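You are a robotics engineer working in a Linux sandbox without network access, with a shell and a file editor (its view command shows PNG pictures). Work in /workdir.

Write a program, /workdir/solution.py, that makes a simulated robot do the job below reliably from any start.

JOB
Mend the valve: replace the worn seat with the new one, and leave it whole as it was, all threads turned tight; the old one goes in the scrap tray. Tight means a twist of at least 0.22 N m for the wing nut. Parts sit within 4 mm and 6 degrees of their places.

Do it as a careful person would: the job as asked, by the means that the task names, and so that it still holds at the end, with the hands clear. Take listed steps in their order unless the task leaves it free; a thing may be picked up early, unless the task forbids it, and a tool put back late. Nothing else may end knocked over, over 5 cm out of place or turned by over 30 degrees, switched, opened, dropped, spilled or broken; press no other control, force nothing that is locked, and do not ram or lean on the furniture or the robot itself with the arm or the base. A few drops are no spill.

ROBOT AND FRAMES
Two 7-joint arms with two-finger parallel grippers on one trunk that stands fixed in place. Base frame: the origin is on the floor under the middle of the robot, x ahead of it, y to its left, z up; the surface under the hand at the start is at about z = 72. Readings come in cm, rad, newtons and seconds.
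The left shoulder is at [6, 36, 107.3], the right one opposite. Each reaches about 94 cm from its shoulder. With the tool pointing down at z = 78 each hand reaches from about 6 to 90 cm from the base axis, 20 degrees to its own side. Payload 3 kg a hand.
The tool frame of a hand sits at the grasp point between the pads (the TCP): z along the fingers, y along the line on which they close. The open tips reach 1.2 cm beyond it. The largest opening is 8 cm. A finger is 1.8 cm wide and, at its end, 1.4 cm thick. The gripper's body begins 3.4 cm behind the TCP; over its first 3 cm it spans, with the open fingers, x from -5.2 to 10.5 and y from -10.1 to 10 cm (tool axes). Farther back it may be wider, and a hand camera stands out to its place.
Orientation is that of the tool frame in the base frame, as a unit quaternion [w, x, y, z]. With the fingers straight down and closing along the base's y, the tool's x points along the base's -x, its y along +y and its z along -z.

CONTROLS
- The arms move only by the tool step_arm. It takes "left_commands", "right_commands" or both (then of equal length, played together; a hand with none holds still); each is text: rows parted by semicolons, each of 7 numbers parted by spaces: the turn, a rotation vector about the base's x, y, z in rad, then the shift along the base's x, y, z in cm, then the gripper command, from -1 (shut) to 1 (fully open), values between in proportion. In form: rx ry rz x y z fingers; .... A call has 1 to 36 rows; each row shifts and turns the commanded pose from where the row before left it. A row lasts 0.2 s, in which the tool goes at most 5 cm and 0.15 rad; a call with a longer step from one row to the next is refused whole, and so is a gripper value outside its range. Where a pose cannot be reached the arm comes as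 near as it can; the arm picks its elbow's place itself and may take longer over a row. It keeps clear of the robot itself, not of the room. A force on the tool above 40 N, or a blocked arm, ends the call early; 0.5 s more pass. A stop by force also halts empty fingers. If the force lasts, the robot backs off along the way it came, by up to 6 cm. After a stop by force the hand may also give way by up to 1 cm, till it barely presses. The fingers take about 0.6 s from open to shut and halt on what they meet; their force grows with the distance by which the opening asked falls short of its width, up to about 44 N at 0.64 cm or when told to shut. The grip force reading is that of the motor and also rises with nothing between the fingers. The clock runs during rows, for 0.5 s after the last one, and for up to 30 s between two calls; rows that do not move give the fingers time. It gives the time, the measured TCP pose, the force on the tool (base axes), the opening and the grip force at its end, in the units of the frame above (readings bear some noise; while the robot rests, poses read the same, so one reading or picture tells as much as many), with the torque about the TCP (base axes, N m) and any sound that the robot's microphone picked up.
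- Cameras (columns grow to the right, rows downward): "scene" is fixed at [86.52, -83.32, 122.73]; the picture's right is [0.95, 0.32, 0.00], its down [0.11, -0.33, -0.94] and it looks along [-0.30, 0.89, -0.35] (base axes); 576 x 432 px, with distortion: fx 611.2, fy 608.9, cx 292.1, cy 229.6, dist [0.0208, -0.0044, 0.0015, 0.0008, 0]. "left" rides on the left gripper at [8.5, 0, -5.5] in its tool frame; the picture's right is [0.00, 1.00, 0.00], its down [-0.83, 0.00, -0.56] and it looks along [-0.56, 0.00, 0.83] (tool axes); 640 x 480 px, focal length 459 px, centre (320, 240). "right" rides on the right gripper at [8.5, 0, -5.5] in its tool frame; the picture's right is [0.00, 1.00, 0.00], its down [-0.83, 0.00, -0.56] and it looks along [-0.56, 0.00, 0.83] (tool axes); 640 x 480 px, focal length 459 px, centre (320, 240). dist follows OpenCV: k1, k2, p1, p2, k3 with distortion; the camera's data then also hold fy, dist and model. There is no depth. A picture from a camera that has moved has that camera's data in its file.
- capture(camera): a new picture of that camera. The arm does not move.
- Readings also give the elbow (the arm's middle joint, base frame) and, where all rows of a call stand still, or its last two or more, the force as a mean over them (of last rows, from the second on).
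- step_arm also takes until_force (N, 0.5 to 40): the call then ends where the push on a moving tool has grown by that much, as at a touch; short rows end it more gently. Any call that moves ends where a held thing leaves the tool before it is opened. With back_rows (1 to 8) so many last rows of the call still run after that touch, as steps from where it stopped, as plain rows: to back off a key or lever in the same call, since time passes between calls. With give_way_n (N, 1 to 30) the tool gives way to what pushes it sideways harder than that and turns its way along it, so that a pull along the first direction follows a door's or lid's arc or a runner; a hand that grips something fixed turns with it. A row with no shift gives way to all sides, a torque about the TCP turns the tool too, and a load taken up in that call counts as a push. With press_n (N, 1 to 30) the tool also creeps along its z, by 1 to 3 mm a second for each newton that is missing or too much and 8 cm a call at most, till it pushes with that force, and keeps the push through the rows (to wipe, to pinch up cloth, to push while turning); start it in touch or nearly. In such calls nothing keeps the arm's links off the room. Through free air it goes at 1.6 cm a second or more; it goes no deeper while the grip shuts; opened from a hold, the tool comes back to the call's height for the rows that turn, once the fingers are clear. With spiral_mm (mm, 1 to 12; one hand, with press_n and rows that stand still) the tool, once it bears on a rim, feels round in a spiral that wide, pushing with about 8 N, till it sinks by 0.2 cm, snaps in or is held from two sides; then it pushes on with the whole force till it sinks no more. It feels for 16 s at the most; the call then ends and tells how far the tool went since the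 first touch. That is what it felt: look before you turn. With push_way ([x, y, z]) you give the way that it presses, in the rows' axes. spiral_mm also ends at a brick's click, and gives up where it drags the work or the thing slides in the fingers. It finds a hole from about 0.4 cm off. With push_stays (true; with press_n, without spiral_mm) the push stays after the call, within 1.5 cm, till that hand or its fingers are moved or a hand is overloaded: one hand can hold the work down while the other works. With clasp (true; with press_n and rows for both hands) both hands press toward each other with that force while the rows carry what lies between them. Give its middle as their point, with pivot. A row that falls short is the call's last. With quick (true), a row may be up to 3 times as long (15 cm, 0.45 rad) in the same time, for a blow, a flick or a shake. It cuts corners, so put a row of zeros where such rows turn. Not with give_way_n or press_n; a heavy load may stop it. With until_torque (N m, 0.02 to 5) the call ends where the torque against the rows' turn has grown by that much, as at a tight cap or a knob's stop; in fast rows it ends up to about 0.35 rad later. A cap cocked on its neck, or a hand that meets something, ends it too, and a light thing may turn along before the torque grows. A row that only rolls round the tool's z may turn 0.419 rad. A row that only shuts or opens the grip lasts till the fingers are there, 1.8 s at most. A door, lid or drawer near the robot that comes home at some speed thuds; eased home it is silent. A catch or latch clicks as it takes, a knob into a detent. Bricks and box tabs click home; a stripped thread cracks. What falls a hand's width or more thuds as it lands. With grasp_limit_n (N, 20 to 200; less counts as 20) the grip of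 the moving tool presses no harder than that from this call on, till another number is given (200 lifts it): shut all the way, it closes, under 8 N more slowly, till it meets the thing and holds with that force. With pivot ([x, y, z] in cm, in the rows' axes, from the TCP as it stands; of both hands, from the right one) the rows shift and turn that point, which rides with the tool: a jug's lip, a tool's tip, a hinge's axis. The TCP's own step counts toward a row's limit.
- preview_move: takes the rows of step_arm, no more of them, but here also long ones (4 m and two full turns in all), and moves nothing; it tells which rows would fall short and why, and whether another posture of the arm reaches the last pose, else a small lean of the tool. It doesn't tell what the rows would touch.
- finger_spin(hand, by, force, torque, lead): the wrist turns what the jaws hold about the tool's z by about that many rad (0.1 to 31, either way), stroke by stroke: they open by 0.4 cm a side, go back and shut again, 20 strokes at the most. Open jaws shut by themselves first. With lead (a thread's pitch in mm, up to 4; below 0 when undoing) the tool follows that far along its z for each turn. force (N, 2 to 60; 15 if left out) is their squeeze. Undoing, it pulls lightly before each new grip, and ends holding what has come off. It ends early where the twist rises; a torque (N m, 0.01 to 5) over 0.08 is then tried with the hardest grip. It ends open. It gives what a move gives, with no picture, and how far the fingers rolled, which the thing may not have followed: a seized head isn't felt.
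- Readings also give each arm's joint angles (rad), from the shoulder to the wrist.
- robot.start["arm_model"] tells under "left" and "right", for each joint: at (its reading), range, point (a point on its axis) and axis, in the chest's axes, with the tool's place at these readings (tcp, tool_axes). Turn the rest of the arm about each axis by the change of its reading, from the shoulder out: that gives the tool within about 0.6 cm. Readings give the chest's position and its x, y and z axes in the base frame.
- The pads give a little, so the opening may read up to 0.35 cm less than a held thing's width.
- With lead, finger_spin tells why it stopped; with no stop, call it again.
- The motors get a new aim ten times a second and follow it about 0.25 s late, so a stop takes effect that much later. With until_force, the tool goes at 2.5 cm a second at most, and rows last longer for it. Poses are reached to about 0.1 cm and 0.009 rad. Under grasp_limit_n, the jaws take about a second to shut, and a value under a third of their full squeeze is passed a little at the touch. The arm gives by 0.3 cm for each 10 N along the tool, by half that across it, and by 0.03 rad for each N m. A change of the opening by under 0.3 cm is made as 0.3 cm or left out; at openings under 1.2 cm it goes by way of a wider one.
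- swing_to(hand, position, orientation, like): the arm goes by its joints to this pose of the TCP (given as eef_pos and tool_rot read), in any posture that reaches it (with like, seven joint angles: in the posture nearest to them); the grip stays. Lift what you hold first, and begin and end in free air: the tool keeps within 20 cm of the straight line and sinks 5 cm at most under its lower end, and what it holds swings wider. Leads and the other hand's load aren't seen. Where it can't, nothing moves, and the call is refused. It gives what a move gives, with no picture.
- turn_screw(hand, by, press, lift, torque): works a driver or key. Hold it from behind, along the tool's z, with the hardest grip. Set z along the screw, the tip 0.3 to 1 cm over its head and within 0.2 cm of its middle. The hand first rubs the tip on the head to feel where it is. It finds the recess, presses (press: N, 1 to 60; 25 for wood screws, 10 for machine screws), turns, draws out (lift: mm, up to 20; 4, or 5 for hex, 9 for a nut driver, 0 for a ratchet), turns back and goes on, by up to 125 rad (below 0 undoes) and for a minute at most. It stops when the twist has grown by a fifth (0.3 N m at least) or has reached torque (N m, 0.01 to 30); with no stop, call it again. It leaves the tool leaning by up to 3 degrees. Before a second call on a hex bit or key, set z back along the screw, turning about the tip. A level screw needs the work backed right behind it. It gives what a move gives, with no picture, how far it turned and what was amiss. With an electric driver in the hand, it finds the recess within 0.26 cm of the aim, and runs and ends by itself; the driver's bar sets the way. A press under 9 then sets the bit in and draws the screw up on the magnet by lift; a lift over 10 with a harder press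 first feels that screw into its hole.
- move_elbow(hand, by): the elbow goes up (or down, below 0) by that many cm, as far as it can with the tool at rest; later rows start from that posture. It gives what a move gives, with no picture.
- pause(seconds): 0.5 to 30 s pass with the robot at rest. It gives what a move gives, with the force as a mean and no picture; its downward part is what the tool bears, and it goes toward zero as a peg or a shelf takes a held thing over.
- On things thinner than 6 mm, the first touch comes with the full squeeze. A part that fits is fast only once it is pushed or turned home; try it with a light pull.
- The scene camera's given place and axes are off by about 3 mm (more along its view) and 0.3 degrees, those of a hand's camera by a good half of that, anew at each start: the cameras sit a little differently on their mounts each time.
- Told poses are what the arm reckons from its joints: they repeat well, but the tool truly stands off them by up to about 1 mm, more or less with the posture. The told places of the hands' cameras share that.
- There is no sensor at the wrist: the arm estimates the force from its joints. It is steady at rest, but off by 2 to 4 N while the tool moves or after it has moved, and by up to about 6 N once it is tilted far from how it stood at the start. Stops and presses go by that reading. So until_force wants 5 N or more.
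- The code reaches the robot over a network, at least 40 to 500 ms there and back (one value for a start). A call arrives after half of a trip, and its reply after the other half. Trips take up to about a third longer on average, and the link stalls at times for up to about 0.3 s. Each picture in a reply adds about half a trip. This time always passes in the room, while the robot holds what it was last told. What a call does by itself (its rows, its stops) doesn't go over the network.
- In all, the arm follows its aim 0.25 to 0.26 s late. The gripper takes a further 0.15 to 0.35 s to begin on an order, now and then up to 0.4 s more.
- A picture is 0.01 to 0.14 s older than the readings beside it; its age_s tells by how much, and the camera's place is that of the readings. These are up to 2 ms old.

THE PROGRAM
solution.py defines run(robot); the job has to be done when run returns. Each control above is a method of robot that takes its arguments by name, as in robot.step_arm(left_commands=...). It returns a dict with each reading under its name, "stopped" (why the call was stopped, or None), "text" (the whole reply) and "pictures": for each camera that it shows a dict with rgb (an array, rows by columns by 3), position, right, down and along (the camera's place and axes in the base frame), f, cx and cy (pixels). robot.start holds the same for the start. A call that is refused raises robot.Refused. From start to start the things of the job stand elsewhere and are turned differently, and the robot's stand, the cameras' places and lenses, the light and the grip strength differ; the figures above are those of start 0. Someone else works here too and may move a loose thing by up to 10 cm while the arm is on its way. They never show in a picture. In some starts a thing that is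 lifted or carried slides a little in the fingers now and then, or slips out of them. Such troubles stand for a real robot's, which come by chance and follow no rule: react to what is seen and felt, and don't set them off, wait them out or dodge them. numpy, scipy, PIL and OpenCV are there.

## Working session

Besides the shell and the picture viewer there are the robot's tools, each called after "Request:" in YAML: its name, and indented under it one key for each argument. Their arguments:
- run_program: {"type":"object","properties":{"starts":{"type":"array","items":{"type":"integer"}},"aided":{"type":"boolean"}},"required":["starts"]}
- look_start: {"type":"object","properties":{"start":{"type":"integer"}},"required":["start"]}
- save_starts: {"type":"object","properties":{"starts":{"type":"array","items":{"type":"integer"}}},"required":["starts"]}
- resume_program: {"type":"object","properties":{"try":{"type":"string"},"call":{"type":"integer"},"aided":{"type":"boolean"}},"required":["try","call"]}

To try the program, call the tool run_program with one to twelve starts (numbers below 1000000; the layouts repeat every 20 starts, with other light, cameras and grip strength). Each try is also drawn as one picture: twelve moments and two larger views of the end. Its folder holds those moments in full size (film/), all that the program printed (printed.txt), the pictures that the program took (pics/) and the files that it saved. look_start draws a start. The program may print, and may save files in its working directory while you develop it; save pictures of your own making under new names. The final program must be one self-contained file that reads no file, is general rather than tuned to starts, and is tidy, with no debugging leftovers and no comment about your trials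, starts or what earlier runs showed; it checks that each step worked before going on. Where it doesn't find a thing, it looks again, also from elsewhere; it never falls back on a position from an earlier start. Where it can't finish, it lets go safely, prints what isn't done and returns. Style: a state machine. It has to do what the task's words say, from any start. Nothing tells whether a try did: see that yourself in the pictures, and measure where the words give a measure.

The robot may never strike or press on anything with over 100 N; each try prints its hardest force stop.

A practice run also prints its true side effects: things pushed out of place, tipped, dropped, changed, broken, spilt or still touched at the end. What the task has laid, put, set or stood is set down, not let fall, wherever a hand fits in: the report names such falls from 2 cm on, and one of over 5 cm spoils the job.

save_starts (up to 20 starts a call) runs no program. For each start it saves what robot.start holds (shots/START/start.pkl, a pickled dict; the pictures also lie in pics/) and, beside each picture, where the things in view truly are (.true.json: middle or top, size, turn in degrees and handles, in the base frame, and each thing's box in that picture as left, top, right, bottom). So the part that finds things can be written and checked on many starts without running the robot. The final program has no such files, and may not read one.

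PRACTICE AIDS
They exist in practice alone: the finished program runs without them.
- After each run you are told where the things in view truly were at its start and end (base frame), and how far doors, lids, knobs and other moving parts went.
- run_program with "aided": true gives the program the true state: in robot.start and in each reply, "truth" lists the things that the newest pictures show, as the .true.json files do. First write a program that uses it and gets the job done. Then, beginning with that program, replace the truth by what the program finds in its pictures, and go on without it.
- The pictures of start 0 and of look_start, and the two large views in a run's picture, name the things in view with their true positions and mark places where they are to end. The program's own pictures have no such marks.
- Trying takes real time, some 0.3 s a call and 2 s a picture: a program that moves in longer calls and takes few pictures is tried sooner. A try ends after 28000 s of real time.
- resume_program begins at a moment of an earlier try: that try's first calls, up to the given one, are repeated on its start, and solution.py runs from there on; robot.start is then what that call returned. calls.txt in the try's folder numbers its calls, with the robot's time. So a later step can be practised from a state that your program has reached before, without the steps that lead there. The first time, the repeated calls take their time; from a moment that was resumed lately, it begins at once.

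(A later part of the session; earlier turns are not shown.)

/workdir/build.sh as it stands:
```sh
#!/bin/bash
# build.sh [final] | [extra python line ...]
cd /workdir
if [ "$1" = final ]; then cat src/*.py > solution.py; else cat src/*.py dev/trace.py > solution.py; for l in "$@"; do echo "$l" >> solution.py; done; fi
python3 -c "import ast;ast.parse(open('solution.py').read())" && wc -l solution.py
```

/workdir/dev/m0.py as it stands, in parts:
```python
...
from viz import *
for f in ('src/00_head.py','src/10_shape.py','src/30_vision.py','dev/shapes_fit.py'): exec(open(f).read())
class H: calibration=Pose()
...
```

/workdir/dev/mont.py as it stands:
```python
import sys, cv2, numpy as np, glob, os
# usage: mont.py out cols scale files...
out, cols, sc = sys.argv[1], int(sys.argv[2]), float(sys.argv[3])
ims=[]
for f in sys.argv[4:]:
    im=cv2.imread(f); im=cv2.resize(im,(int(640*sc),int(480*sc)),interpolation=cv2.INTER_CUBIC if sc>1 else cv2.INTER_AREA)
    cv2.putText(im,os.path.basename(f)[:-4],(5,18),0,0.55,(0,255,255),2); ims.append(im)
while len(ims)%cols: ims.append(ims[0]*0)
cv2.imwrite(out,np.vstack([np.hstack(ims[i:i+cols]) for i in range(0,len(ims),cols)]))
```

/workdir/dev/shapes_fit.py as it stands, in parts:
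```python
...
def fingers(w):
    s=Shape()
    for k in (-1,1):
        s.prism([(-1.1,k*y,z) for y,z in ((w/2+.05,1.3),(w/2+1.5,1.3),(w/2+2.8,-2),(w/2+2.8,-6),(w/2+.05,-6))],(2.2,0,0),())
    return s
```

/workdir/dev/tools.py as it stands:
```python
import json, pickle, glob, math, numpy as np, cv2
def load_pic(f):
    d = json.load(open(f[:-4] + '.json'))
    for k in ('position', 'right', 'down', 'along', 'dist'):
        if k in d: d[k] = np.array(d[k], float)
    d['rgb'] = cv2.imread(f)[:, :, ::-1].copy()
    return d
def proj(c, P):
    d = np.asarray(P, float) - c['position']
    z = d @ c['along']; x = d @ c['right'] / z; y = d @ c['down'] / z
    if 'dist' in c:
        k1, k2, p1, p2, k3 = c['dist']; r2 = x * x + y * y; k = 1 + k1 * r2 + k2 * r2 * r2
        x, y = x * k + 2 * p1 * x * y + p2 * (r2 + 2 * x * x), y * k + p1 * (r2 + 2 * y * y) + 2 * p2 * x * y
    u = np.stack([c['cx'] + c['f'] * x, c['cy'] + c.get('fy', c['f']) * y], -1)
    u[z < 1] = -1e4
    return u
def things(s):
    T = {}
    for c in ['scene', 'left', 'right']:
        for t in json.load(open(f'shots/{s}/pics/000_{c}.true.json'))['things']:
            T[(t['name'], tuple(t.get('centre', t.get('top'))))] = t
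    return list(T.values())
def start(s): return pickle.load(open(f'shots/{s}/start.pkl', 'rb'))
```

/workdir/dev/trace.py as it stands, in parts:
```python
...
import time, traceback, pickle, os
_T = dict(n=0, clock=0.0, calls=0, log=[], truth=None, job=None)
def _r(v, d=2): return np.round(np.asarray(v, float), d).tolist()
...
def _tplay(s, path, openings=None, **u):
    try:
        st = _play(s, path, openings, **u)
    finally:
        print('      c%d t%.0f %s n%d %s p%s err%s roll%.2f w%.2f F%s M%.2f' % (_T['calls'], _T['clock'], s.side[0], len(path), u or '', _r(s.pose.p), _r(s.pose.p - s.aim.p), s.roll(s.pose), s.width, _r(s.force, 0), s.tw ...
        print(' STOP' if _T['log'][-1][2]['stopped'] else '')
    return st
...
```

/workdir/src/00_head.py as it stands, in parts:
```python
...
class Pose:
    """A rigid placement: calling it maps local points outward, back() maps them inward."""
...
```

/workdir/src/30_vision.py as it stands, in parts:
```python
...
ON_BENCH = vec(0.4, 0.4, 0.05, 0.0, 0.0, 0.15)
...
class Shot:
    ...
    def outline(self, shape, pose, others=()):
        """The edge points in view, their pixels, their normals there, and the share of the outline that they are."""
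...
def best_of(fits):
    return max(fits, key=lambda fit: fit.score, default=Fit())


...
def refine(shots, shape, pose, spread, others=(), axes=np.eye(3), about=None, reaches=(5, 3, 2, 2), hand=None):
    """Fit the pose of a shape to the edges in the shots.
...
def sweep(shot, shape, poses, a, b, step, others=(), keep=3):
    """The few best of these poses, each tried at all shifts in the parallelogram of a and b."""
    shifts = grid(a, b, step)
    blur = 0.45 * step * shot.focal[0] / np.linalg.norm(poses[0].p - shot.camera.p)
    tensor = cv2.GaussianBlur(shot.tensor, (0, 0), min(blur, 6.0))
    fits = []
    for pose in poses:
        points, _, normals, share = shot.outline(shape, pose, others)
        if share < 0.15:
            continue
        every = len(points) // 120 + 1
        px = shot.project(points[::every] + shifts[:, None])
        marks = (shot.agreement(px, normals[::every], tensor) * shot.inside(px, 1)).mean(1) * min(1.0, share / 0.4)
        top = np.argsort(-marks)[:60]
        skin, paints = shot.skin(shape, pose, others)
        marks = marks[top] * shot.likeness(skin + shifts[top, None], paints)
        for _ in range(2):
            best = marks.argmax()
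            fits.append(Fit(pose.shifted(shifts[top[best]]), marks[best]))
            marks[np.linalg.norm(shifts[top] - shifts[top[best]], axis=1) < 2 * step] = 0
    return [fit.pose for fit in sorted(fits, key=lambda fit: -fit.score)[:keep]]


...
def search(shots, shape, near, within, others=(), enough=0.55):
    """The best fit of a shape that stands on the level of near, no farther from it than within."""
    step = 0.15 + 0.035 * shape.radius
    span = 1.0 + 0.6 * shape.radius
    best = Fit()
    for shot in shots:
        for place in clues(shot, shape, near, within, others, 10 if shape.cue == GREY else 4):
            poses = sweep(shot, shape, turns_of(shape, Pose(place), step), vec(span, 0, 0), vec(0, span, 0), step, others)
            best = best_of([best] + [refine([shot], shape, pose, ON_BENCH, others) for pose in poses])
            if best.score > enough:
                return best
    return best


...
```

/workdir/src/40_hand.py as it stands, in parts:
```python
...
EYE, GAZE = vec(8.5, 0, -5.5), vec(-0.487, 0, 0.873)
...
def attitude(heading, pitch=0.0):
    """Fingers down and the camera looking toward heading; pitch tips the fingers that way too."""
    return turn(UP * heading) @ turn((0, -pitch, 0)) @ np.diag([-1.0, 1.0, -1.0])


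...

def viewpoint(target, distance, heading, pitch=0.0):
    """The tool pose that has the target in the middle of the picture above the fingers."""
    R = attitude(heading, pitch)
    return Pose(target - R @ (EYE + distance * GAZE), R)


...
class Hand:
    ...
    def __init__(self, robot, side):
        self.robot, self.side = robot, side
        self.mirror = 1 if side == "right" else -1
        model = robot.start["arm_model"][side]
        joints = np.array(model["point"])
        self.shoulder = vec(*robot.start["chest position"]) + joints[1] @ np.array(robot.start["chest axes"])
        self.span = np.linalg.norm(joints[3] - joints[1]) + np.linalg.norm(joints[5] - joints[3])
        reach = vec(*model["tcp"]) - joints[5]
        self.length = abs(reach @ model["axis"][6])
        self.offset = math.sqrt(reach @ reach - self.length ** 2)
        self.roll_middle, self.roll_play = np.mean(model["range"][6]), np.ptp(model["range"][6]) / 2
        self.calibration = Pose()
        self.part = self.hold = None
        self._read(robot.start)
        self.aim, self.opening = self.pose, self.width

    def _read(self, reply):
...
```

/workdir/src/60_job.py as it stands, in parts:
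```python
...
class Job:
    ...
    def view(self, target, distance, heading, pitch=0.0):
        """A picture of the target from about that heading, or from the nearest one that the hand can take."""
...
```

```bash
cd /workdir && cat src/60_job.py
```

```text
# ----------------------------------------------------------------------------------------- job

BENCH_GUESS = 72.0
SEEN, SURE = 0.45, 0.62
HOVER = 7.0
IN_FINGERS = vec(0.3, 0.1, 0.3, 0.04, 0.12, 0.2)
ON_VALVE = vec(0.2, 0.2, 0.04, 0.03, 0.03, 0.05)
PITCHES = (0.0, 0.2, -0.2, 0.35, -0.35, -0.5, -0.6)
TWIST, NUT_FREE = 0.6, 0.7


class Job:
    """The state machine. Each state is a method that does one step, checks it, and returns the next state."""

    def __init__(self, robot):
        self.robot = robot
        self.hands = [Hand(robot, side) for side in ("right", "left")]
        self.bench = Bench()
        self.hand = self.part = self.goal = self.tool = self.target = None
        self.felt_height = False
        self.troubles = 0

    def run(self):
        state = self.find_valve
        while state:
            try:
                state = state()
            except (Trouble, self.robot.Refused) as trouble:
                state = self.take_stock(trouble)

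    # ---- finding things

    def find_valve(self):
        """Find the valve roughly, give the job to the nearer arm and draw the other one back."""
        bench, pictures = self.bench, self.robot.start["pictures"]
        shots = [Shot(pictures["scene"])] + [Shot(pictures[hand.side], hand) for hand in self.hands]
        if self.troubles:
            shots = []
        near = vec(40, 0, BENCH_GUESS)
        fit = search(itertools.chain(shots, self.look_about()), bench.whole, near, 90, enough=0.5)
        if fit.score < 0.4:
            return self.give_up("the valve was not found")
        self.hands.sort(key=lambda hand: apart(hand.shoulder, fit.pose.p))
        self.hand = self.hands[0]
        away = fit.pose.R[:, 1] @ (fit.pose.p - self.hand.shoulder) > 0
        bench.place_valve(Pose.upright(fit.pose.p, fit.pose.yaw + PI * (not away)))
        self.park(self.hands[1])
        return self.survey

    def look_about(self):
        """Pictures from high above, all over the room that the arms reach."""
        for hand in self.hands:
            for angle in (0.0, 0.7, -0.7):
                heading = angle * hand.mirror
                place = vec(*hand.shoulder[:2], BENCH_GUESS + 40) + 42 * level(heading)
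                hand.move(Pose(place, attitude(heading)))
                yield hand.look()
            self.park(hand)

    def park(self, hand):
        z = max(hand.aim.p[2], BENCH_GUESS + 38)
        hand.move(Pose((*hand.aim.p[:2], z), hand.aim.R))
        hand.move(Pose((hand.shoulder[0] + 34, hand.shoulder[1], z), attitude(0.0)), 4.5)

    def view(self, target, distance, heading, pitch=0.0):
        """A picture of the target from about that heading, or from the nearest one that the hand can take."""
        hand, bench = self.hand, self.bench
        for lean in (pitch, 0.2):
            for spin in sorted(wrap(HEADINGS), key=abs):
                tool = viewpoint(target, distance, heading + spin, lean)
                if hand.reaches(tool) and bench.room_along(hand, [tool], 8.0) > 1.5:
                    bench.travel(hand, tool, None if hand.part else 8.0)
                    return hand.look()
        return hand.look()

    def survey(self):
        """Look the bench over from high above: the valve, the leaflet, the tray, the new seat and the bare room."""
        bench = self.bench
        shots = []
        for u, v in ((11, -15), (11, 4), (-15, 4), (-15, -15)):
            target = bench.valve.pose((u, v, 0))
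            shots.append(self.view(target, 40, bench.valve.pose.yaw + PI / 2, -0.25))
        fit = search(shots, bench.whole, bench.valve.pose.p, 15)
        if fit.score < 0.35:
            raise Trouble("the valve is not where it seemed to be")
        fit = refine(shots, bench.whole, fit.pose, vec(1, 1, 1.5, 0, 0, 0.05), reaches=(9, 7, 5, 3, 2))
        bench.place_valve(Pose.upright(fit.pose.p, bench.valve.pose.yaw + wrap(fit.pose.yaw - bench.valve.pose.yaw, PI)))
        fit = search_leaflet(shots, bench.leaflet.shape, bench.valve.pose.p, bench.bodies(bench.leaflet))
        bench.leaflet.pose = fit.pose if fit.score > SEEN else None
        for thing in (bench.tray, bench.new):
            if not self.find(thing, bench.valve.pose.p, 50, shots):
                return self.give_up(f"the {thing.name} was not found")
        bench.map_bare(shots)
        return self.measure

    def measure(self):
        """Look at the valve from three sides. That gives its place and the camera's mounting error."""
        bench, hand = self.bench, self.hand
        middle = bearing(bench.valve.pose.p - hand.shoulder) - hand.mirror * hand.roll_middle
        self.close_shots = [self.view(bench.valve.pose((0, 0, 8)), 21, middle + spin) for spin in (2.05, 0, -2.05)]
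        if self.calibrate(bench.level, 0.3) < 0.5:
            raise Trouble("the valve does not look as it should")
        return self.choose

    def calibrate(self, z, doubt):
        bench = self.bench
        pose = bench.valve.pose.shifted(UP * (z - bench.level))
        fit = refine(self.close_shots, bench.whole, pose, vec(0.5, 0.5, doubt, 0, 0, 0.03),
                     [(nut.shape, nut.pose) for nut in bench.nuts], reaches=(10, 7, 5, 3, 2, 2), hand=self.hands[0])
        bench.place_valve(fit.pose)
        return fit.score

    def find(self, thing, near, within, shots=()):
        """Search the bench for a thing: in these pictures, then in new ones from above and from all round."""
        bench = self.bench
        near = vec(*near[:2], bench.level)
        thing.pose = None

        def more():
            facing = bearing(near - self.hand.shoulder)
            yield from shots
            yield self.view(near, 27, heading_of(self.hand.aim), -0.2)
            yield self.view(near, 27, facing + PI, -0.2)
            for out in ring(6):
                yield self.view(near + 13 * out, 29, facing, -0.3)

        fit = search(more(), thing.shape, near, within, bench.bodies(), SURE)
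        if fit.score >= SEEN:
            thing.pose = fit.pose
        return thing.pose is not None

    def sight(self, thing, shot, spread=ON_BENCH, pose=None):
        """The best fit of a thing in one picture, close to where it is thought to be."""
        pose, others = pose or thing.pose, self.bench.bodies(thing)
        fit = refine([shot], thing.shape, pose, spread, others, reaches=(8, 5, 3, 2, 2))
        if fit.score < SURE:
            span = 4 * spread[0]
            poses = sweep(shot, thing.shape, turns_of(thing.shape, pose, 0.12) if spread[5] > 0.1 else [pose],
                          vec(span, 0, 0), vec(0, span, 0), 0.12, others)
            fit = best_of([fit] + [refine([shot], thing.shape, pose, spread, others) for pose in poses])
        return fit

    def check_hold(self, shot):
        """See how the part sits in the fingers now."""
        hand, part = self.hand, self.part
        tool, others = hand.pose, self.bench.bodies(part)

        def fit_from(pose):
            return refine([shot], part.shape, pose, IN_FINGERS, others, tool.R, tool.p, (9, 6, 4, 3, 2, 2))

        fit = fit_from(part.pose)
        if fit.score < SURE:
            spins = np.arange(-0.45, 0.46, 0.15) if part.shape.period == PI else [0.0]
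            poses = [part.pose.turned(UP * spin, part.pose.p).turned(tool.R[:, 1] * tip, tool.p)
                     for spin in spins for tip in np.arange(-0.5, 0.51, 0.1)]
            poses = sweep(shot, part.shape, poses, 0.9 * tool.R[:, 0], 1.3 * tool.R[:, 2], 0.1, others, keep=5)
            fit = best_of([fit] + [fit_from(pose) for pose in poses])
        if fit.score > 0.35:
            part.pose, hand.hold = fit.pose, tool.inverse() * fit.pose

    # ---- what comes next

    def choose(self):
        """Take the valve down to the worn seat, scrap that, build it up again, and turn the nuts tight."""
        bench = self.bench
        missing = [part for part in [bench.new] + bench.stack if part.place != "valve"]
        slack = [nut for nut in bench.nuts[::-1] if nut.twist < TWIST]
        if bench.worn.place == "valve":
            self.part = [part for part in [bench.worn] + bench.stack if part.place == "valve"][-1]
            self.goal = "tray" if self.part is bench.worn else "bench"
        elif bench.worn.place != "tray":
            self.part, self.goal = bench.worn, "tray"
        elif missing:
            self.part, self.goal = missing[0], "valve"
        elif slack:
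            self.part, self.goal = slack[0], "tight"
        else:
            return self.inspect
        return self.locate if self.part.pose else self.seek

    def seek(self):
        """The part is not where it was: search for it."""
        bench, part = self.bench, self.part
        if not self.find(part, self.last_place, 30):
            return self.give_up(f"the {part.name} was not found again")
        part.place = "tray" if part is bench.worn and bench.in_tray(part.pose.p) else "bench"
        return self.choose

    def on_stud(self):
        return isinstance(self.part, Nut) and self.part.place == "valve"

    def destination(self, part):
        """Where the part is to go, and by which turns that pose may be varied."""
        bench = self.bench
        if self.goal == "tray":
            return bench.tray.pose.shifted(UP * TRAY_FLOOR), 0.0
        if isinstance(part, Nut):
            return bench.home(part).shifted(UP * NUT_FREE), 0.0
        return bench.home(part), part.shape.period

    def plan_grasp(self):
        """Choose hand and grasp. What cannot go straight to its goal is first brought to a handier place."""
        bench, part = self.bench, self.part
        if self.on_stud():
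            return self.hands[0], self.nut_grasp(1 if self.goal == "bench" else -1)
        fallback = []
        for hand in self.hands:
            for pitch in PITCHES:
                grasps = bench.grasps(hand, part, pitch)[:2]
                fallback += [(strain + 3 * abs(pitch) + 2 * (hand is not self.hands[0]), hand, tool) for strain, tool in grasps]
                if self.goal == "tray" or self.goal == "valve" and hand is self.hands[0] and not pitch:
                    grasps = feasible((strain + onward, tool) for strain, tool in grasps for onward, _ in bench.placings(
                        hand, part, tool.inverse() * part.pose, *self.destination(part))[:1])
                elif self.goal == "valve":
                    continue
                if grasps and grasps[0][0] < 7:
                    return hand, grasps[0][1]
        if not fallback:
            raise Trouble(f"no hand can get at the {part.name}")
        self.goal = "bench"
        return min(fallback, key=lambda option: option[0])[1:]

    # ---- moving a part

    def locate(self):
        """Hover over the part and see exactly where it is."""
        bench, part = self.bench, self.part
        hand, self.tool = self.plan_grasp()
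        if hand is not self.hand:
            self.park(self.hand)
            self.hand = hand
        bench.travel(hand, self.tool.shifted(UP * HOVER), part.opening)
        shot = hand.look()
        if self.on_stud():
            fit = self.sight(part, shot, vec(0.05, 0.05, 0.1, 0, 0, 0.3))
            fit.pose = Pose.upright(part.pose.p, fit.pose.yaw)
        else:
            fit = self.sight(part, shot, ON_VALVE if part.place == "valve" else ON_BENCH)
        if fit.score < SEEN and part.place != "valve":
            self.last_place, part.pose = part.pose.p, None
            return self.seek
        if fit.score < 0.3:
            raise Trouble(f"the {part.name} does not show on the valve")
        shift, spin = fit.pose.p - part.pose.p, wrap(fit.pose.yaw - part.pose.yaw, part.shape.period or 2 * PI)
        spin *= part.across is not None
        part.pose = fit.pose
        if np.linalg.norm(shift) > 0.7 or abs(spin) > 0.3:
            return self.choose
        self.tool = self.tool.turned(UP * spin, self.tool.p).shifted(shift)
        return self.grasp

    def grasp(self):
        """Come down over the part and shut the fingers on it."""
        hand, part = self.hand, self.part
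        hand.move(self.tool.shifted(UP * HOVER))
        hand.settle(self.tool.shifted(UP * 4.0))
        if self.on_stud() and not self.felt_height:
            self.feel_height()
        elif hand.feel(-4.0, 8.0) and hand.pose.p[2] > self.tool.p[2] + 0.3:
            raise Trouble(f"the fingers met something over the {part.name}")
        hand.grip(0.0)
        if abs(hand.width - part.width) > 0.3:
            raise Trouble(f"the fingers did not get the {part.name}")
        if self.on_stud():
            return self.unscrew if self.goal == "bench" else self.screw_down
        return self.lift

    def feel_height(self):
        """Touch the cover beside the nut with the fingertips, which tells the height better than pictures do."""
        hand, bench = self.hand, self.bench
        expected = bench.level + 11.1 + TIP
        if not hand.feel(expected - 0.8 - hand.aim.p[2], gently=1.6) or abs(hand.pose.p[2] - expected) > 0.8:
            raise Trouble("the cover was not felt where it shows")
        self.calibrate(bench.level + hand.pose.p[2] - expected, 0.02)
        self.felt_height = True
        self.tool = Pose(self.part.pose((0, 0, self.part.grip)), self.tool.R)
        hand.move(self.tool)

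    def lift(self):
        """Draw the part straight up, clear of what it stood on or in."""
        hand, part = self.hand, self.part
        hand.part, hand.hold = part, hand.pose.inverse() * part.pose
        hand.hold.p[1] -= hand.hold((0, 0, part.grip))[1]
        part.place = "hand"
        if hand.feel(2.5, 15.0):
            raise Trouble(f"the {part.name} is stuck")
        return self.carry

    def plan_placing(self):
        bench, hand, part = self.bench, self.hand, self.part
        if self.goal != "bench":
            options = bench.placings(hand, part, hand.hold, *self.destination(part))
            if self.goal == "valve" and isinstance(part, Nut):
                options.sort(key=lambda option: abs(hand.roll(option[1] * hand.hold.inverse()) - 2.2))
            if options:
                return options[0][1]
            self.goal = "bench"
        both = part is bench.worn or hand is not self.hands[0]
        options = []
        for rank, spot in enumerate(bench.spots(part)):
            tool = Pose(spot.p + UP * part.grip, attitude(0.0))
            if min(other.spare_reach(tool) for other in (self.hands if both else [hand])) < 3:
                continue
            options += bench.placings(hand, part, hand.hold, spot, PI if part is bench.cover else 0.0)[:1]
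            if options and options[-1][0] < 1.5 or len(options) > 5:
                break
        if not options:
            raise Trouble(f"there is no room for the {part.name}")
        return feasible(options)[0][1]

    def carry(self):
        """Bring the part over its goal, and look at both."""
        bench, hand, part = self.bench, self.hand, self.part
        self.target = self.plan_placing()
        hover = HOVER + 2.0 * (self.goal == "tray" or self.goal == "valve" and part.shape.height == 5)
        bench.travel(hand, (self.target * hand.hold.inverse()).shifted(UP * hover))
        shot = hand.look()
        self.check_hold(shot)
        if self.goal == "tray":
            before, fit = bench.tray.pose, self.sight(bench.tray, shot)
            if fit.score > SEEN:
                bench.tray.pose = fit.pose
            elif not self.find(bench.tray, before.p, 30):
                return self.give_up("the scrap tray was not found again")
            if apart(before.p, bench.tray.pose.p) > 0.6:
                return self.carry
        self.tool = self.target * hand.hold.inverse()
        if bench.strain(hand, self.tool, part.opening, bench.cloud(part)) == math.inf:
            raise Trouble(f"the {part.name} has shifted in the fingers")
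        hand.move(self.tool.shifted(UP * hover))
        return self.lower

    def lower(self):
        """Lower the part till it bears on something, and see by the depth that it is in its place."""
        hand, part = self.hand, self.part
        hand.settle(self.tool.shifted(UP * 3.2))
        if not hand.feel(-3.8, gently=1.3):
            raise Trouble(f"the {part.name} found nothing to stand on")
        if self.goal == "valve" and not isinstance(part, Nut):
            self.press(12.0)
        short = hand.pose.p[2] - self.tool.p[2]
        if short > (0.25 if self.goal == "valve" else 0.45):
            raise Trouble(f"the {part.name} stopped {short:.2f} cm short of its place")
        return self.start_thread if self.goal == "valve" and isinstance(part, Nut) else self.release

    def press(self, force):
        """Push down with about this force for a moment, and ease off again."""
        hand = self.hand
        rest = hand.aim
        hand.play([rest.shifted(-UP * 0.03 * force * share) for share in (0.3, 0.6, 1, 1, 1)])
        hand.play([rest.shifted(UP * min(hand.pose.p[2] - rest.p[2], 0))])

    def let_go(self):
        hand, part = self.hand, self.part
        hand.part = None
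        hand.grip(part.opening)
        hand.feel(2.0, 15.0)
        hand.move(hand.aim.shifted(UP * (HOVER - 2.0)))

    def release(self):
        """Let go, and see that the part stands as it should."""
        bench, part = self.bench, self.part
        part.pose, part.place = Pose.upright((*part.pose.p[:2], self.target.p[2]), part.pose.yaw), self.goal
        self.let_go()
        fit = self.sight(part, self.hand.look(), ON_VALVE if self.goal == "valve" else ON_BENCH)
        if fit.score < (0.35 if self.goal == "valve" else SEEN):
            self.last_place, part.pose, part.place = part.pose.p, None, "lost"
            raise Trouble(f"the {part.name} does not show where it was put")
        part.pose = fit.pose
        if self.goal == "valve" and (apart(fit.pose.p, bench.home(part).p) > 0.33 or fit.pose.tilt > 0.08):
            part.place = "askew"
            raise Trouble(f"the {part.name} sits askew")
        return self.choose

    # ---- threads

    def nut_pose(self, yaw):
        return Pose.upright(self.bench.home(self.part).p + UP * self.part.travel, yaw)

    def nut_grasp(self, way):
        """The grasp along the wings that leaves the wrist most room to turn this way."""
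        hand, nut = self.hands[0], self.part
        tools = [Pose(nut.pose.p + UP * nut.grip, attitude(nut.pose.yaw + spin)) for spin in (0, PI)]
        return min((tool for tool in tools if abs(hand.roll(tool)) < hand.roll_play - 0.3),
                   key=lambda tool: way * hand.roll(tool))

    def stroke(self, angle, swing=0.39, **until):
        """Turn the gripped nut and follow its thread. Returns whether the twist stopped it."""
        hand, nut = self.hand, self.part
        start, rows = hand.aim, math.ceil(abs(angle) / swing)
        path = [start.turned(UP * part, nut.pose.p).shifted(UP * PITCH * part / (2 * PI))
                for part in angle * np.arange(1, rows + 1) / rows]
        stopped = hand.play(path, **until)
        turned = wrap(heading_of(hand.aim) - heading_of(start) - angle / 2) + angle / 2
        nut.travel = max(nut.travel + PITCH * turned / (2 * PI), 0.0)
        nut.pose = self.nut_pose(nut.pose.yaw + turned)
        return bool(stopped)

    def room_to_turn(self, way):
        """How far the wrist may turn this way before it takes a new grip, half a turn back."""
        hand = self.hand
        return PI / 2 + 0.4 - way * hand.roll(hand.aim)

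    def regrip(self, way):
        """Open, go half a turn back over the wings, and take the nut again."""
        hand, nut = self.hand, self.part
        high = Pose(nut.pose.p + UP * (nut.grip + 2.8), attitude(heading_of(hand.aim)))
        back = [high.turned(UP * -way * PI * k / 8, high.p) for k in range(1, 9)]
        down = [back[-1].shifted(-UP * drop) for drop in (1.6, 2.6, 2.8, 2.8)]
        path = [hand.aim, high] + back + down
        if hand.play(path + path[-1:], [nut.opening] * len(path) + [0.0]) or abs(hand.width - nut.width) > 0.3:
            raise Trouble(f"the fingers did not get the {nut.name} again")

    def holds_fast(self):
        """Try the gripped nut with a light pull."""
        hand = self.hand
        start, z = hand.aim, hand.pose.p[2]
        hand.play([start.shifted(UP * 0.4)] * 2)
        fast = hand.pose.p[2] - z < 0.2
        if fast:
            hand.aim = hand.aim
            hand.play([start])
        return fast

    def unscrew(self):
        """Half turn by half turn, till the nut comes away."""
        nut = self.part
        nut.twist = 0.0
        for _ in range(24):
            room = self.room_to_turn(1)
            if room > 0.1 and self.stroke(room):
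                raise Trouble(f"the {nut.name} would not turn")
            if nut.travel > 0.45 and not self.holds_fast():
                nut.pose = nut.pose.shifted(UP * 0.4)
                return self.lift
            self.regrip(1)
        raise Trouble(f"the {nut.name} does not come off")

    def start_thread(self):
        """Press the nut lightly on its stud and turn it till the thread has taken."""
        hand, nut = self.hand, self.part
        for _ in range(3):
            start = hand.aim
            hand.play([start.shifted(-UP * 0.12)])
            self.turn_held(-(hand.roll(hand.aim) + 2.3))
            if self.holds_fast():
                hand.part, nut.place, nut.travel = None, "valve", NUT_FREE - 0.07
                nut.pose = self.nut_pose(nut.pose.yaw)
                return self.screw_down
            self.turn_held(2.2 - hand.roll(hand.aim))
            hand.feel(-0.9, gently=0.9)
        raise Trouble(f"the thread of the {nut.name} does not take")

    def turn_held(self, angle):
        hand, nut = self.hand, self.part
        rows = math.ceil(abs(angle) / 0.14)
        hand.follow([hand.aim.turned(UP * part, nut.pose.p).shifted(UP * PITCH * min(part, 0) / (2 * PI))
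                     for part in angle * np.arange(1, rows + 1) / rows])

    def screw_down(self):
        """Run the nut down. Once both are on, go on till the twist is well over what counts as tight."""
        bench, hand, nut = self.bench, self.hand, self.part
        other = bench.nuts[nut is bench.nuts[0]]
        start = nut.travel
        for _ in range(60):
            if other.place != "valve" and nut.travel < 0.2:
                break
            if self.room_to_turn(-1) < 0.1:
                self.regrip(-1)
            room = self.room_to_turn(-1)
            if hand.twist > 0.35:
                self.stroke(-min(room, 0.15), 0.08)
            else:
                self.stroke(-room, 0.39 if nut.travel > 0.15 else 0.15, until_torque=0.45)
            if hand.twist > TWIST:
                nut.twist = hand.twist
                break
        else:
            raise Trouble(f"the {nut.name} does not get tight")
        if nut.twist and start - nut.travel > 0.02:
            other.twist = 0.0
        self.let_go()
        return self.choose

    # ---- the end, and what to do when a step fails

    def inspect(self):
        """See that the valve is whole and the worn seat still in the tray."""
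        bench = self.bench
        shots = [self.view(bench.valve.pose((0, 0, 9)), 21, bench.valve.pose.yaw + PI / 2 + spin) for spin in (-0.7, 0.7)]
        for part in bench.stack[1:2] + bench.stack[3:]:
            fit = refine(shots, part.shape, part.pose, vec(0.2, 0.2, 0.2, 0.04, 0.04, 0.3), bench.bodies(part), reaches=(8, 5, 3, 2))
            if np.linalg.norm(fit.pose.p - bench.home(part).p) > 0.4 or fit.pose.tilt > 0.1:
                return self.give_up(f"the {part.name} does not sit in its place")
        print("The valve has its new seat, both nuts are tight, and the worn seat is in the scrap tray.")
        return self.finish

    def finish(self):
        self.park(self.hand)

    def take_stock(self, trouble):
        """After a failed step: get clear, and take the work up again from a fresh look."""
        print(f"Trouble: {trouble}.")
        self.troubles += 1
        if self.troubles > 12:
            return self.give_up("too many steps failed") if self.troubles == 13 else None
        if not self.bench.valve.pose or self.part is None:
            return self.find_valve
        if isinstance(trouble, Lost):
            self.last_place, self.part.pose, self.part.place = self.part.pose.p, None, "lost"
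            self.hand.part = None
        return self.back_off

    def back_off(self):
        hand = self.hand
        if hand.part:
            hand.feel(3.0, 20.0)
            return self.carry
        self.let_go()
        return self.choose

    def give_up(self, reason):
        print(f"Not done: {reason}.")
        return self.finish if self.hand else None


def run(robot):
    Job(robot).run()
```

```bash
cd /workdir && ls runs/ | tail -20; ls runs/011_start0; python3 dev/mont.py tmp/m.jpg 1 0.9 runs/011_start0/bare.jpg runs/011_start7/bare.jpg runs/011_start9/bare.jpg runs/011_start11/bare.jpg; cat dev/lay.py; python3 dev/lay.py
```

```text
002_start0
003_start0
004_start0
005_start0
006_start0
007_start0
008_start0
009_start0
010_start0
011_start0
011_start11
011_start14
011_start15
011_start7
011_start9
bare.jpg
calls.txt
film
film.png
log.pkl
ov001_c0.jpg
ov002_c10.jpg
ov003_c10.jpg
ov004_c10.jpg
pics
printed.txt
solution.py
import sys; sys.path.insert(0,'dev')
from tools import *
for s in range(20):
    T=things(s); st=start(s)
    g=lambda n:[t for t in T if t['name']==n]
    v=(g('valve barrel') or g('outlet cover'))[0]; c=np.array(v['centre'][:2]); y=math.radians((g('outlet cover') or [v])[0]['yaw']); R=np.array([[math.cos(y),-math.sin(y)],[math.sin(y),math.cos(y)]])
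    f=lambda n: (g(n)[0]['centre'][:2], ((np.array(g(n)[0]['centre'][:2])-c)@R).round(1).tolist(), g(n)[0]['yaw']) if g(n) else None
    print(s,c,round(math.degrees(y)),'seat',f('new seat'),'tray',f('scrap tray'),'L',st['left_eef_pos'],'R',st['right_eef_pos'], sorted({t['name'] for t in T}-{'new seat','valve barrel','stem guide','outlet cover','wing nut','scrap','scrap tray'}))
st=start(0); print(st.keys()); print(st['arm_model'])
0 [ 67.1 -14.8] -45 seat ([56.4, -5.6], [-14.1, -1.1], -79.0) tray ([51.5, 7.0], [-26.4, 4.4], -64.0) L [51.22, 16.26, 106.77] R [47.75, -27.83, 112.45] []
1 [70.6 -4.2] -45 seat ([60.9, 3.9], [-12.6, -1.1], -5.0) tray ([46.2, 8.4], [-26.2, -8.3], -63.0) L [50.17, 14.47, 108.07] R [49.23, -27.07, 115.26] []
2 [ 70.6 -11.2] -45 seat ([55.7, -16.2], [-7.0, -14.1], -113.0) tray ([49.8, 4.0], [-25.5, -4.0], -56.0) L [52.84, 12.08, 106.39] R [49.65, -28.96, 114.24] []
3 [70.6 -4.2] -45 seat ([61.5, 6.1], [-13.7, 0.8], 32.0) tray ([52.7, 14.4], [-25.8, 0.5], -25.0) L [58.95, 22.57, 114.69] R [62.19, -23.27, 108.99] ['leaflet']
4 [ 70.6 -18.3] -45 seat ([64.1, -26.7], [1.3, -10.5], 23.0) tray ([55.5, -5.6], [-19.7, -1.7], -31.0) L [33.25, 4.72, 114.96] R [44.37, -28.42, 109.85] []
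5 [67.1 -7.7] -45 seat ([78.3, -13.6], [12.1, 3.7], -173.0) tray ([52.8, 4.6], [-18.8, -1.4], 102.0) L [62.45, 20.9, 106.19] R [57.92, -25.37, 105.72] ['leaflet']
6 [70.6 -4.2] -45 seat ([72.3, 6.4], [-6.3, 8.7], -169.0) tray ([53.9, 0.3], [-15.0, -8.6], -83.0) L [51.07, 15.41, 113.42] R [53.04, -27.83, 110.92] []
7 [74.2 -7.7] -45 seat ([84.9, -1.7], [3.3, 11.8], -144.0) tray ([59.0, 11.7], [-24.5, 3.0], -57.0) L [60.57, 17.25, 107.67] R [48.41, -26.22, 114.39] ['leaflet']
8 [ 63.6 -11.2] -45 seat ([70.7, -21.2], [12.1, -2.1], -151.0) tray None L [63.35, 16.92, 110.83] R [44.27, -34.34, 107.21] ['leaflet']
9 [62.9 42. ] 0 seat ([53.3, 49.3], [-9.6, 7.3], 66.0) tray ([45.6, 29.6], [-17.3, -12.4], -34.0) L [43.55, 52.61, 112.07] R [40.5, 6.64, 110.9] ['leaflet']
10 [70.6 -4.2] -45 seat ([70.3, -23.0], [13.1, -13.5], 147.0) tray ([56.6, 4.9], [-16.3, -3.5], -175.0) L [63.37, 13.85, 112.64] R [47.02, -21.35, 105.08] ['leaflet']
11 [ 70.6 -11.2] -45 seat ([65.3, -26.3], [6.9, -14.4], -110.0) tray ([63.2, 16.8], [-25.0, 14.6], -46.0) L [66.95, 18.02, 112.53] R [57.56, -30.45, 106.45] []
12 [70.6 -4.2] -45 seat ([67.0, -12.1], [3.0, -8.1], 162.0) tray ([49.9, 1.3], [-18.5, -10.7], -13.0) L [67.25, 18.48, 113.72] R [45.78, -23.88, 105.11] ['leaflet']
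13 [70.6 -4.2] -45 seat ([69.8, -17.7], [9.0, -10.1], 130.0) tray ([56.5, 5.6], [-16.9, -3.0], -45.0) L [57.5, 19.01, 109.32] R [53.33, -31.95, 107.95] ['leaflet']
14 [70.6 -4.2] -45 seat ([59.0, -9.5], [-4.5, -12.0], 106.0) tray ([49.4, 10.9], [-25.7, -4.3], -66.0) L [47.21, 21.43, 115.21] R [44.49, -26.09, 106.32] []
15 [67.1 -7.7] -45 seat ([75.0, -15.4], [11.0, 0.1], -28.0) tray None L [56.9, 15.07, 115.93] R [46.76, -22.11, 111.88] []
16 [ 63.6 -11.2] -45 seat ([73.6, -6.3], [3.6, 10.5], 129.0) tray ([47.1, 3.5], [-22.1, -1.3], -53.0) L [51.7, 15.34, 106.99] R [48.35, -34.5, 109.85] ['leaflet']
17 [67.1 -7.7] -45 seat ([55.6, -9.1], [-7.1, -9.1], 51.0) tray ([44.6, 4.3], [-24.4, -7.4], -34.0) L [53.03, 15.79, 115.13] R [60.04, -30.16, 108.45] ['leaflet', 'test cube']
18 [70.6 -4.2] -45 seat ([79.0, -18.5], [16.1, -4.2], -109.0) tray ([57.3, 11.4], [-20.4, 1.6], -80.0) L [59.7, 27.37, 107.28] R [49.15, -27.1, 110.05] ['leaflet']
19 [ 70.6 -11.2] -45 seat ([78.9, -22.0], [13.5, -1.8], 146.0) tray None L [62.75, 19.79, 114.73] R [55.53, -39.74, 106.18] ['leaflet', 'test cube']
dict_keys(['stopped', 'text', 'clock', 'left_eef_pos', 'left_tool_rot', 'left_ft_force', 'left_moment', 'left_grip_width', 'left_gripper_force', 'left_joint angles', 'left_elbow', 'right_eef_pos', 'right_tool_rot', 'right_ft_force', 'right_moment', 'right_grip_width', 'right_gripper_force', 'right_joint angles', 'right_elbow', 'chest position', 'chest axes', 'pictures', 'arm_model'])
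{'left': {'at': [0.31678, -0.15708, 0.09146, 2.25828, 0.01676, 1.03795, 0.39846], 'range': [[-2.86234, 2.86234], [-1.72788, 1.72788], [-2.86234, 2.86234], [0.10472, 3.03687], [-2.86234, 2.86234], [-0.57596, 3.12414], [-3.64774, 2.07694]], 'point': [[6.0, 36.0, 0.0], [6.0, 36.0, 0.0], [1.3, 37.54, 31.21], [8.78, 34.3, 32.5], [43.09, 19.69, 20.16], [43.09, 19.69, 20.16], [51.21, 16.27, 9.48]], 'axis': [[0.0, 0.0, -1.0], [0.3115, 0.9502, 0.0], [0.1487, -0.0487, -0.9877], [0.3959, 0.9182, 0.0143], [-0.7946, 0.3348, 0.5065], [0.3882, 0.9216, -0.0002], [-0.0015, 0.0008, 1.0]], 'slides': [False, False, False, False, False, False, False], 'tcp': [51.23, 16.26, -0.52], 'tool_axes': [[-1.0, 0.0002, -0.0015], [0.0002, 1.0, -0.0008], [0.0015, -0.0008, -1.0]]}, 'right': {'at': [0.09826, -0.41068, 0.08412, 2.3548, 0.03595, 1.19747, 0.16232], 'range': [[-2.86234, 2.86234], [-1.72788, 1.72788], [-2.86234, 2.86234], [0.10472, 3.03687], [-2.86234, 2.86234], [-0.57596, 3.12414], [-3.64774, 2.07694]], 'point': [[6.0, -36.0, 0.0], [6.0, -36.0, 0.0], [-6.55, -37.24, 28.97], [0.88, -35.81, 32.25], [39.08, -29.25, 25.88], [39.08, -29.25, 25.88], [47.75, -27.83, 15.17]], 'axis': [[0.0, 0.0, 1.0], [-0.0981, 0.9952, 0.0], [-0.3973, -0.0392, 0.9169], [-0.1745, 0.9841, -0.0336], [0.9185, 0.1504, -0.3658], [-0.1616, 0.9869, 0.0], [-0.001, -0.0002, -1.0]], 'slides': [False, False, False, False, False, False, False], 'tcp': [47.74, -27.83, 5.17], 'tool_axes': [[-1.0, 0.0, 0.001], [0.0, 1.0, -0.0002], [-0.001, -0.0002, -1.0]]}}
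```

View /workdir/tmp/m.jpg

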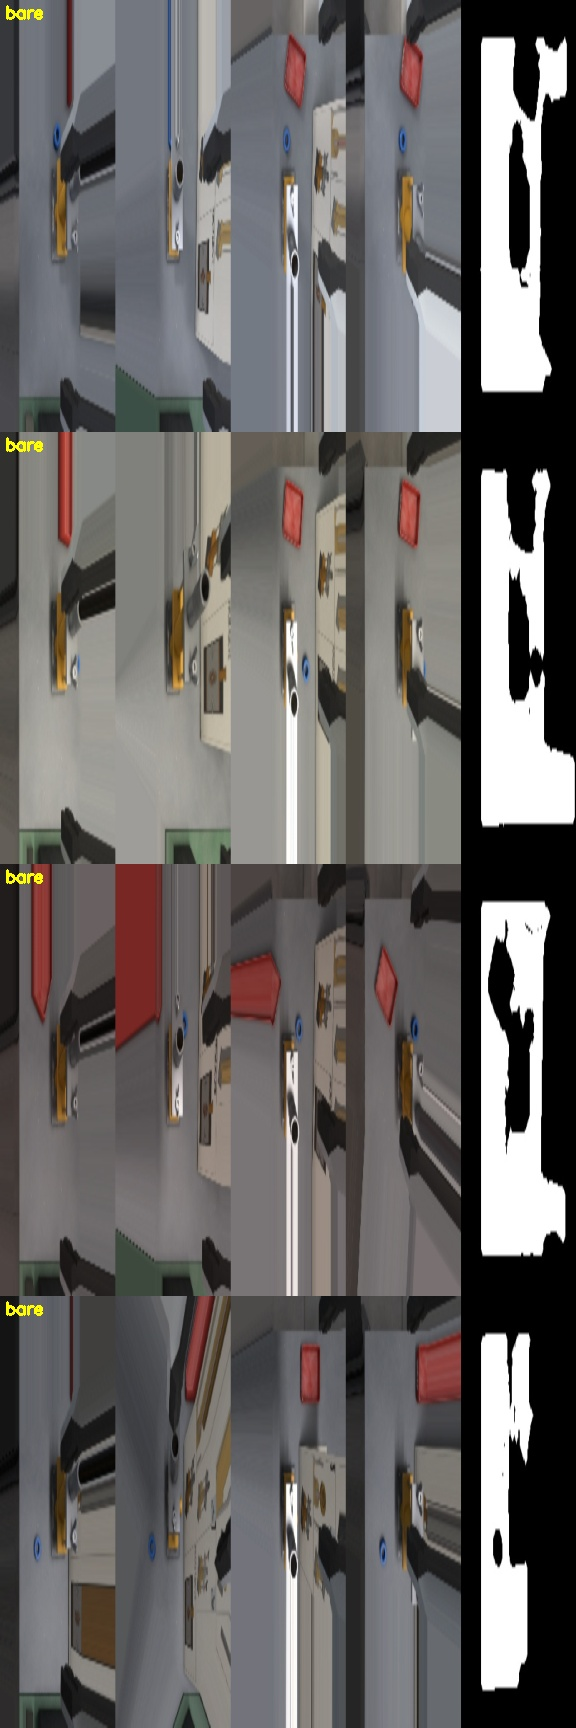

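```bash
cd /workdir && python3 - <<'E'
import sys; sys.path.insert(0,'dev')
from tools import *
for s in (17,19):
    print([t for t in things(s) if t['name']=='test cube'][:1])
for s in range(20):
    T=things(s); g=lambda n:[t for t in T if t['name']==n]
    if g('leaflet'):
        v=(g('valve barrel') or g('outlet cover'))[0]; c=np.array(v['centre'][:2]); y=math.radians((g('outlet cover') or [v])[0]['yaw']); R=np.array([[math.cos(y),-math.sin(y)],[math.sin(y),math.cos(y)]])
        l=g('leaflet')[0]; print(s, ((np.array(l['centre'][:2])-c)@R).round(1), l['yaw'], l['centre'][2], l.get('size'))
E
grep -h leaflet runs/011_start*/printed.txt
python3 - <<'E'
import re
p='/workdir/src/40_hand.py'; s=open(p).read()
s=s.replace("self.aim, self.opening = self.pose, self.width\n","self.aim, self.opening = self.pose, min(self.width, 8.0)\n")
open(p,'w').write(s)
p='/workdir/dev/trace.py'; s=open(p).read()
s=s.replace("print(' STOP' if _T['log'][-1][2]['stopped'] else '')","print(' STOP' if _T['log'] and _T['log'][-1][2].get('stopped') else '')")
open(p,'w').write(s)
E
```

```text
[{'name': 'test cube', 'centre': [80.8, -49.7, 74.5], 'size': [5.0, 5.0, 5.0], 'yaw': -48.0, 'tilt': 0, 'foot_top_z': [72.0, 77.0], 'box': [95, 219, 176, 299]}]
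[{'name': 'test cube', 'centre': [84.4, -53.2, 74.5], 'size': [5.0, 5.0, 5.0], 'yaw': -48.0, 'tilt': 0, 'foot_top_z': [72.0, 77.0], 'box': [162, 291, 233, 366]}]
3 [-8.9 22.3] -50.0 85.3 [42.0, 19.3, 26.5]
5 [-3.5 24.6] -49.0 85.3 [42.0, 19.3, 26.5]
7 [-3.8 28.6] -45.0 85.3 [42.0, 19.3, 26.5]
8 [-0.9 26.9] -40.0 85.3 [42.0, 19.3, 26.5]
9 [-3.4 27.2] -3.0 85.3 [42.0, 19.3, 26.5]
10 [-3.9 23.7] -45.0 85.3 [42.0, 19.3, 26.5]
12 [ 6.7 20.9] -55.0 85.3 [42.0, 19.3, 26.5]
13 [-4.2 25.7] -61.0 85.3 [42.0, 19.3, 26.5]
16 [-8.3 27.2] -41.0 85.3 [42.0, 19.3, 26.5]
17 [-9.4 20.6] -41.0 85.3 [42.0, 19.3, 26.5]
18 [-5.5 25.5] -32.0 85.3 [42.0, 19.3, 26.5]
19 [-5.4 24.5] -45.0 85.3 [42.0, 19.3, 26.5]
    leaflet [79.49, -4.14, 72.08] yaw-48 tilt0.0
    leaflet [81.93, -12.05, 71.97] yaw-45 tilt0.0
    leaflet [85.13, 8.28, 71.86] yaw-45 tilt0.0
    leaflet [59.05, 59.71, 71.97] yaw-2 tilt0.0
```

```bash
cd /workdir && python3 - <<'E'
def sub(p,a,b,n=1):
    s=open(p).read(); assert s.count(a)>=1,(p,a); s=s.replace(a,b) if n==0 else s.replace(a,b,n); open(p,'w').write(s)
sub('src/40_hand.py','''def viewpoint(target, distance, heading, pitch=0.0):
    """The tool pose that has the target in the middle of the picture above the fingers."""
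    R = attitude(heading, pitch)
    return Pose(target - R @ (EYE + distance * GAZE), R)''','''def viewpoint(target, height, heading, pitch=0.0):
    """The tool pose that has the camera so high over the target, with that in the clear part of the picture."""
    R = attitude(heading, pitch)
    return Pose(target - R @ (EYE - height / (R[2] @ GAZE) * GAZE), R)''')
sub('src/60_job.py','def view(self, target, distance,','def view(self, target, height,')
sub('src/60_job.py','viewpoint(target, distance,','viewpoint(target, height,')
sub('src/60_job.py','self.view(target, 40,','self.view(target, 39,')
sub('src/60_job.py','(0, 0, 8)), 21,','(0, 0, 8)), 18.5,')
sub('src/60_job.py','(0, 0, 9)), 21,','(0, 0, 9)), 18.5,')
sub('src/60_job.py','self.view(near, 27,','self.view(near, 26,',0)
sub('src/60_job.py','13 * out, 29,','13 * out, 28,')
sub('src/30_vision.py','''            best = best_of([best] + [refine([shot], shape, pose, ON_BENCH, others) for pose in poses])
''','''            for pose in poses:
                fit = refine([shot], shape, pose, ON_BENCH, others)
                fit.score *= min(1.0, 0.15 + shot.outline(shape, fit.pose, others)[3])
                best = best_of([best, fit])
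''')
sub('src/60_job.py','''            hand.aim = hand.aim
''','')
sub('src/60_job.py','''        self.felt_height = False
''','''        self.close_shots = self.last_place = None
        self.felt_height = False
''')
# quieter tracing: details go to a file, printed.txt keeps only the states
s=open('dev/trace.py').read()
s=s.replace("_T = dict(","_F = open('trace.txt', 'w')\n_print = print\ndef print(*a, **k):\n    k.pop('flush', None); _print(*a, file=_F, flush=True, **k)\n    if str(a[0]).startswith(('Trouble', 'Not done', 'The valve', 'cpu', 'Traceback')): _print(*a, '[c%d]' % _T['calls'], **k)\n_T = dict(",1)
open('dev/trace.py','w').write(s)
E
./build.sh
```

```text
1628 solution.py
```

Request:
run_program:
  starts: [0]
  aided: true

```text
start 0: the program ran to its end; ended at 482 s after 245 calls; force stops 0; side effects: cv barrel is still touched; picture: runs/012_start0/film.png
truly, at the start (base frame, cm): new seat middle [56.4, -5.6, 72.8], turned -79.0 degrees; valve barrel middle [67.1, -14.8, 79.0], turned -45.0 degrees; stem guide middle [67.1, -14.8, 82.0], turned -45.0 degrees; outlet cover middle [67.1, -14.8, 84.9], turned -45.0 degrees; wing nut middle [62.4, -10.1, 84.3], turned -45.0 degrees; wing nut middle [71.8, -19.4, 84.3], turned -45.0 degrees; scrap top [51.5, 7.0, 72.4], turned -64.0 degrees; scrap tray middle [51.5, 7.0, 73.2], turned -64.0 degrees
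truly, at the end (base frame, cm): new seat middle [56.4, -5.6, 72.8], turned -79.0 degrees; valve poppet middle [45.0, -12.9, 75.2], turned -40.0 degrees; valve barrel middle [40.3, -36.1, 108.0], turned -179.0 degrees; stem guide middle [62.6, -33.0, 73.0], turned -66.0 degrees; outlet cover middle [79.5, -30.9, 74.6], turned 44.0 degrees; wing nut middle [50.8, -19.1, 73.2], turned -7.0 degrees; wing nut middle [57.2, -25.4, 73.2], turned 3.0 degrees; worn seat middle [67.1, -14.8, 77.3], turned -45.0 degrees; scrap top [51.5, 7.0, 72.4], turned -64.0 degrees
Trouble: the barrel slipped out of the fingers. [c165]
Trouble: the right hand did not get through (out of reach). [c182]
Trouble: the poppet stopped 3.98 cm short of its place. [c188]
Trouble: the poppet does not show where it was put. [c198]
Trouble: the worn seat does not show on the valve. [c203]
Trouble: the worn seat does not show on the valve. [c208]
Trouble: the worn seat does not show on the valve. [c213]
Trouble: the worn seat does not show on the valve. [c218]
Trouble: the worn seat does not show on the valve. [c223]
Trouble: the worn seat does not show on the valve. [c228]
Trouble: the worn seat does not show on the valve. [c233]
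Trouble: the worn seat does not show on the valve. [c238]
Trouble: the worn seat does not show on the valve. [c243]
Not done: too many steps failed. [c243]
cpu 11 s, clock 482, calls 245, troubles 13 [c245]
```

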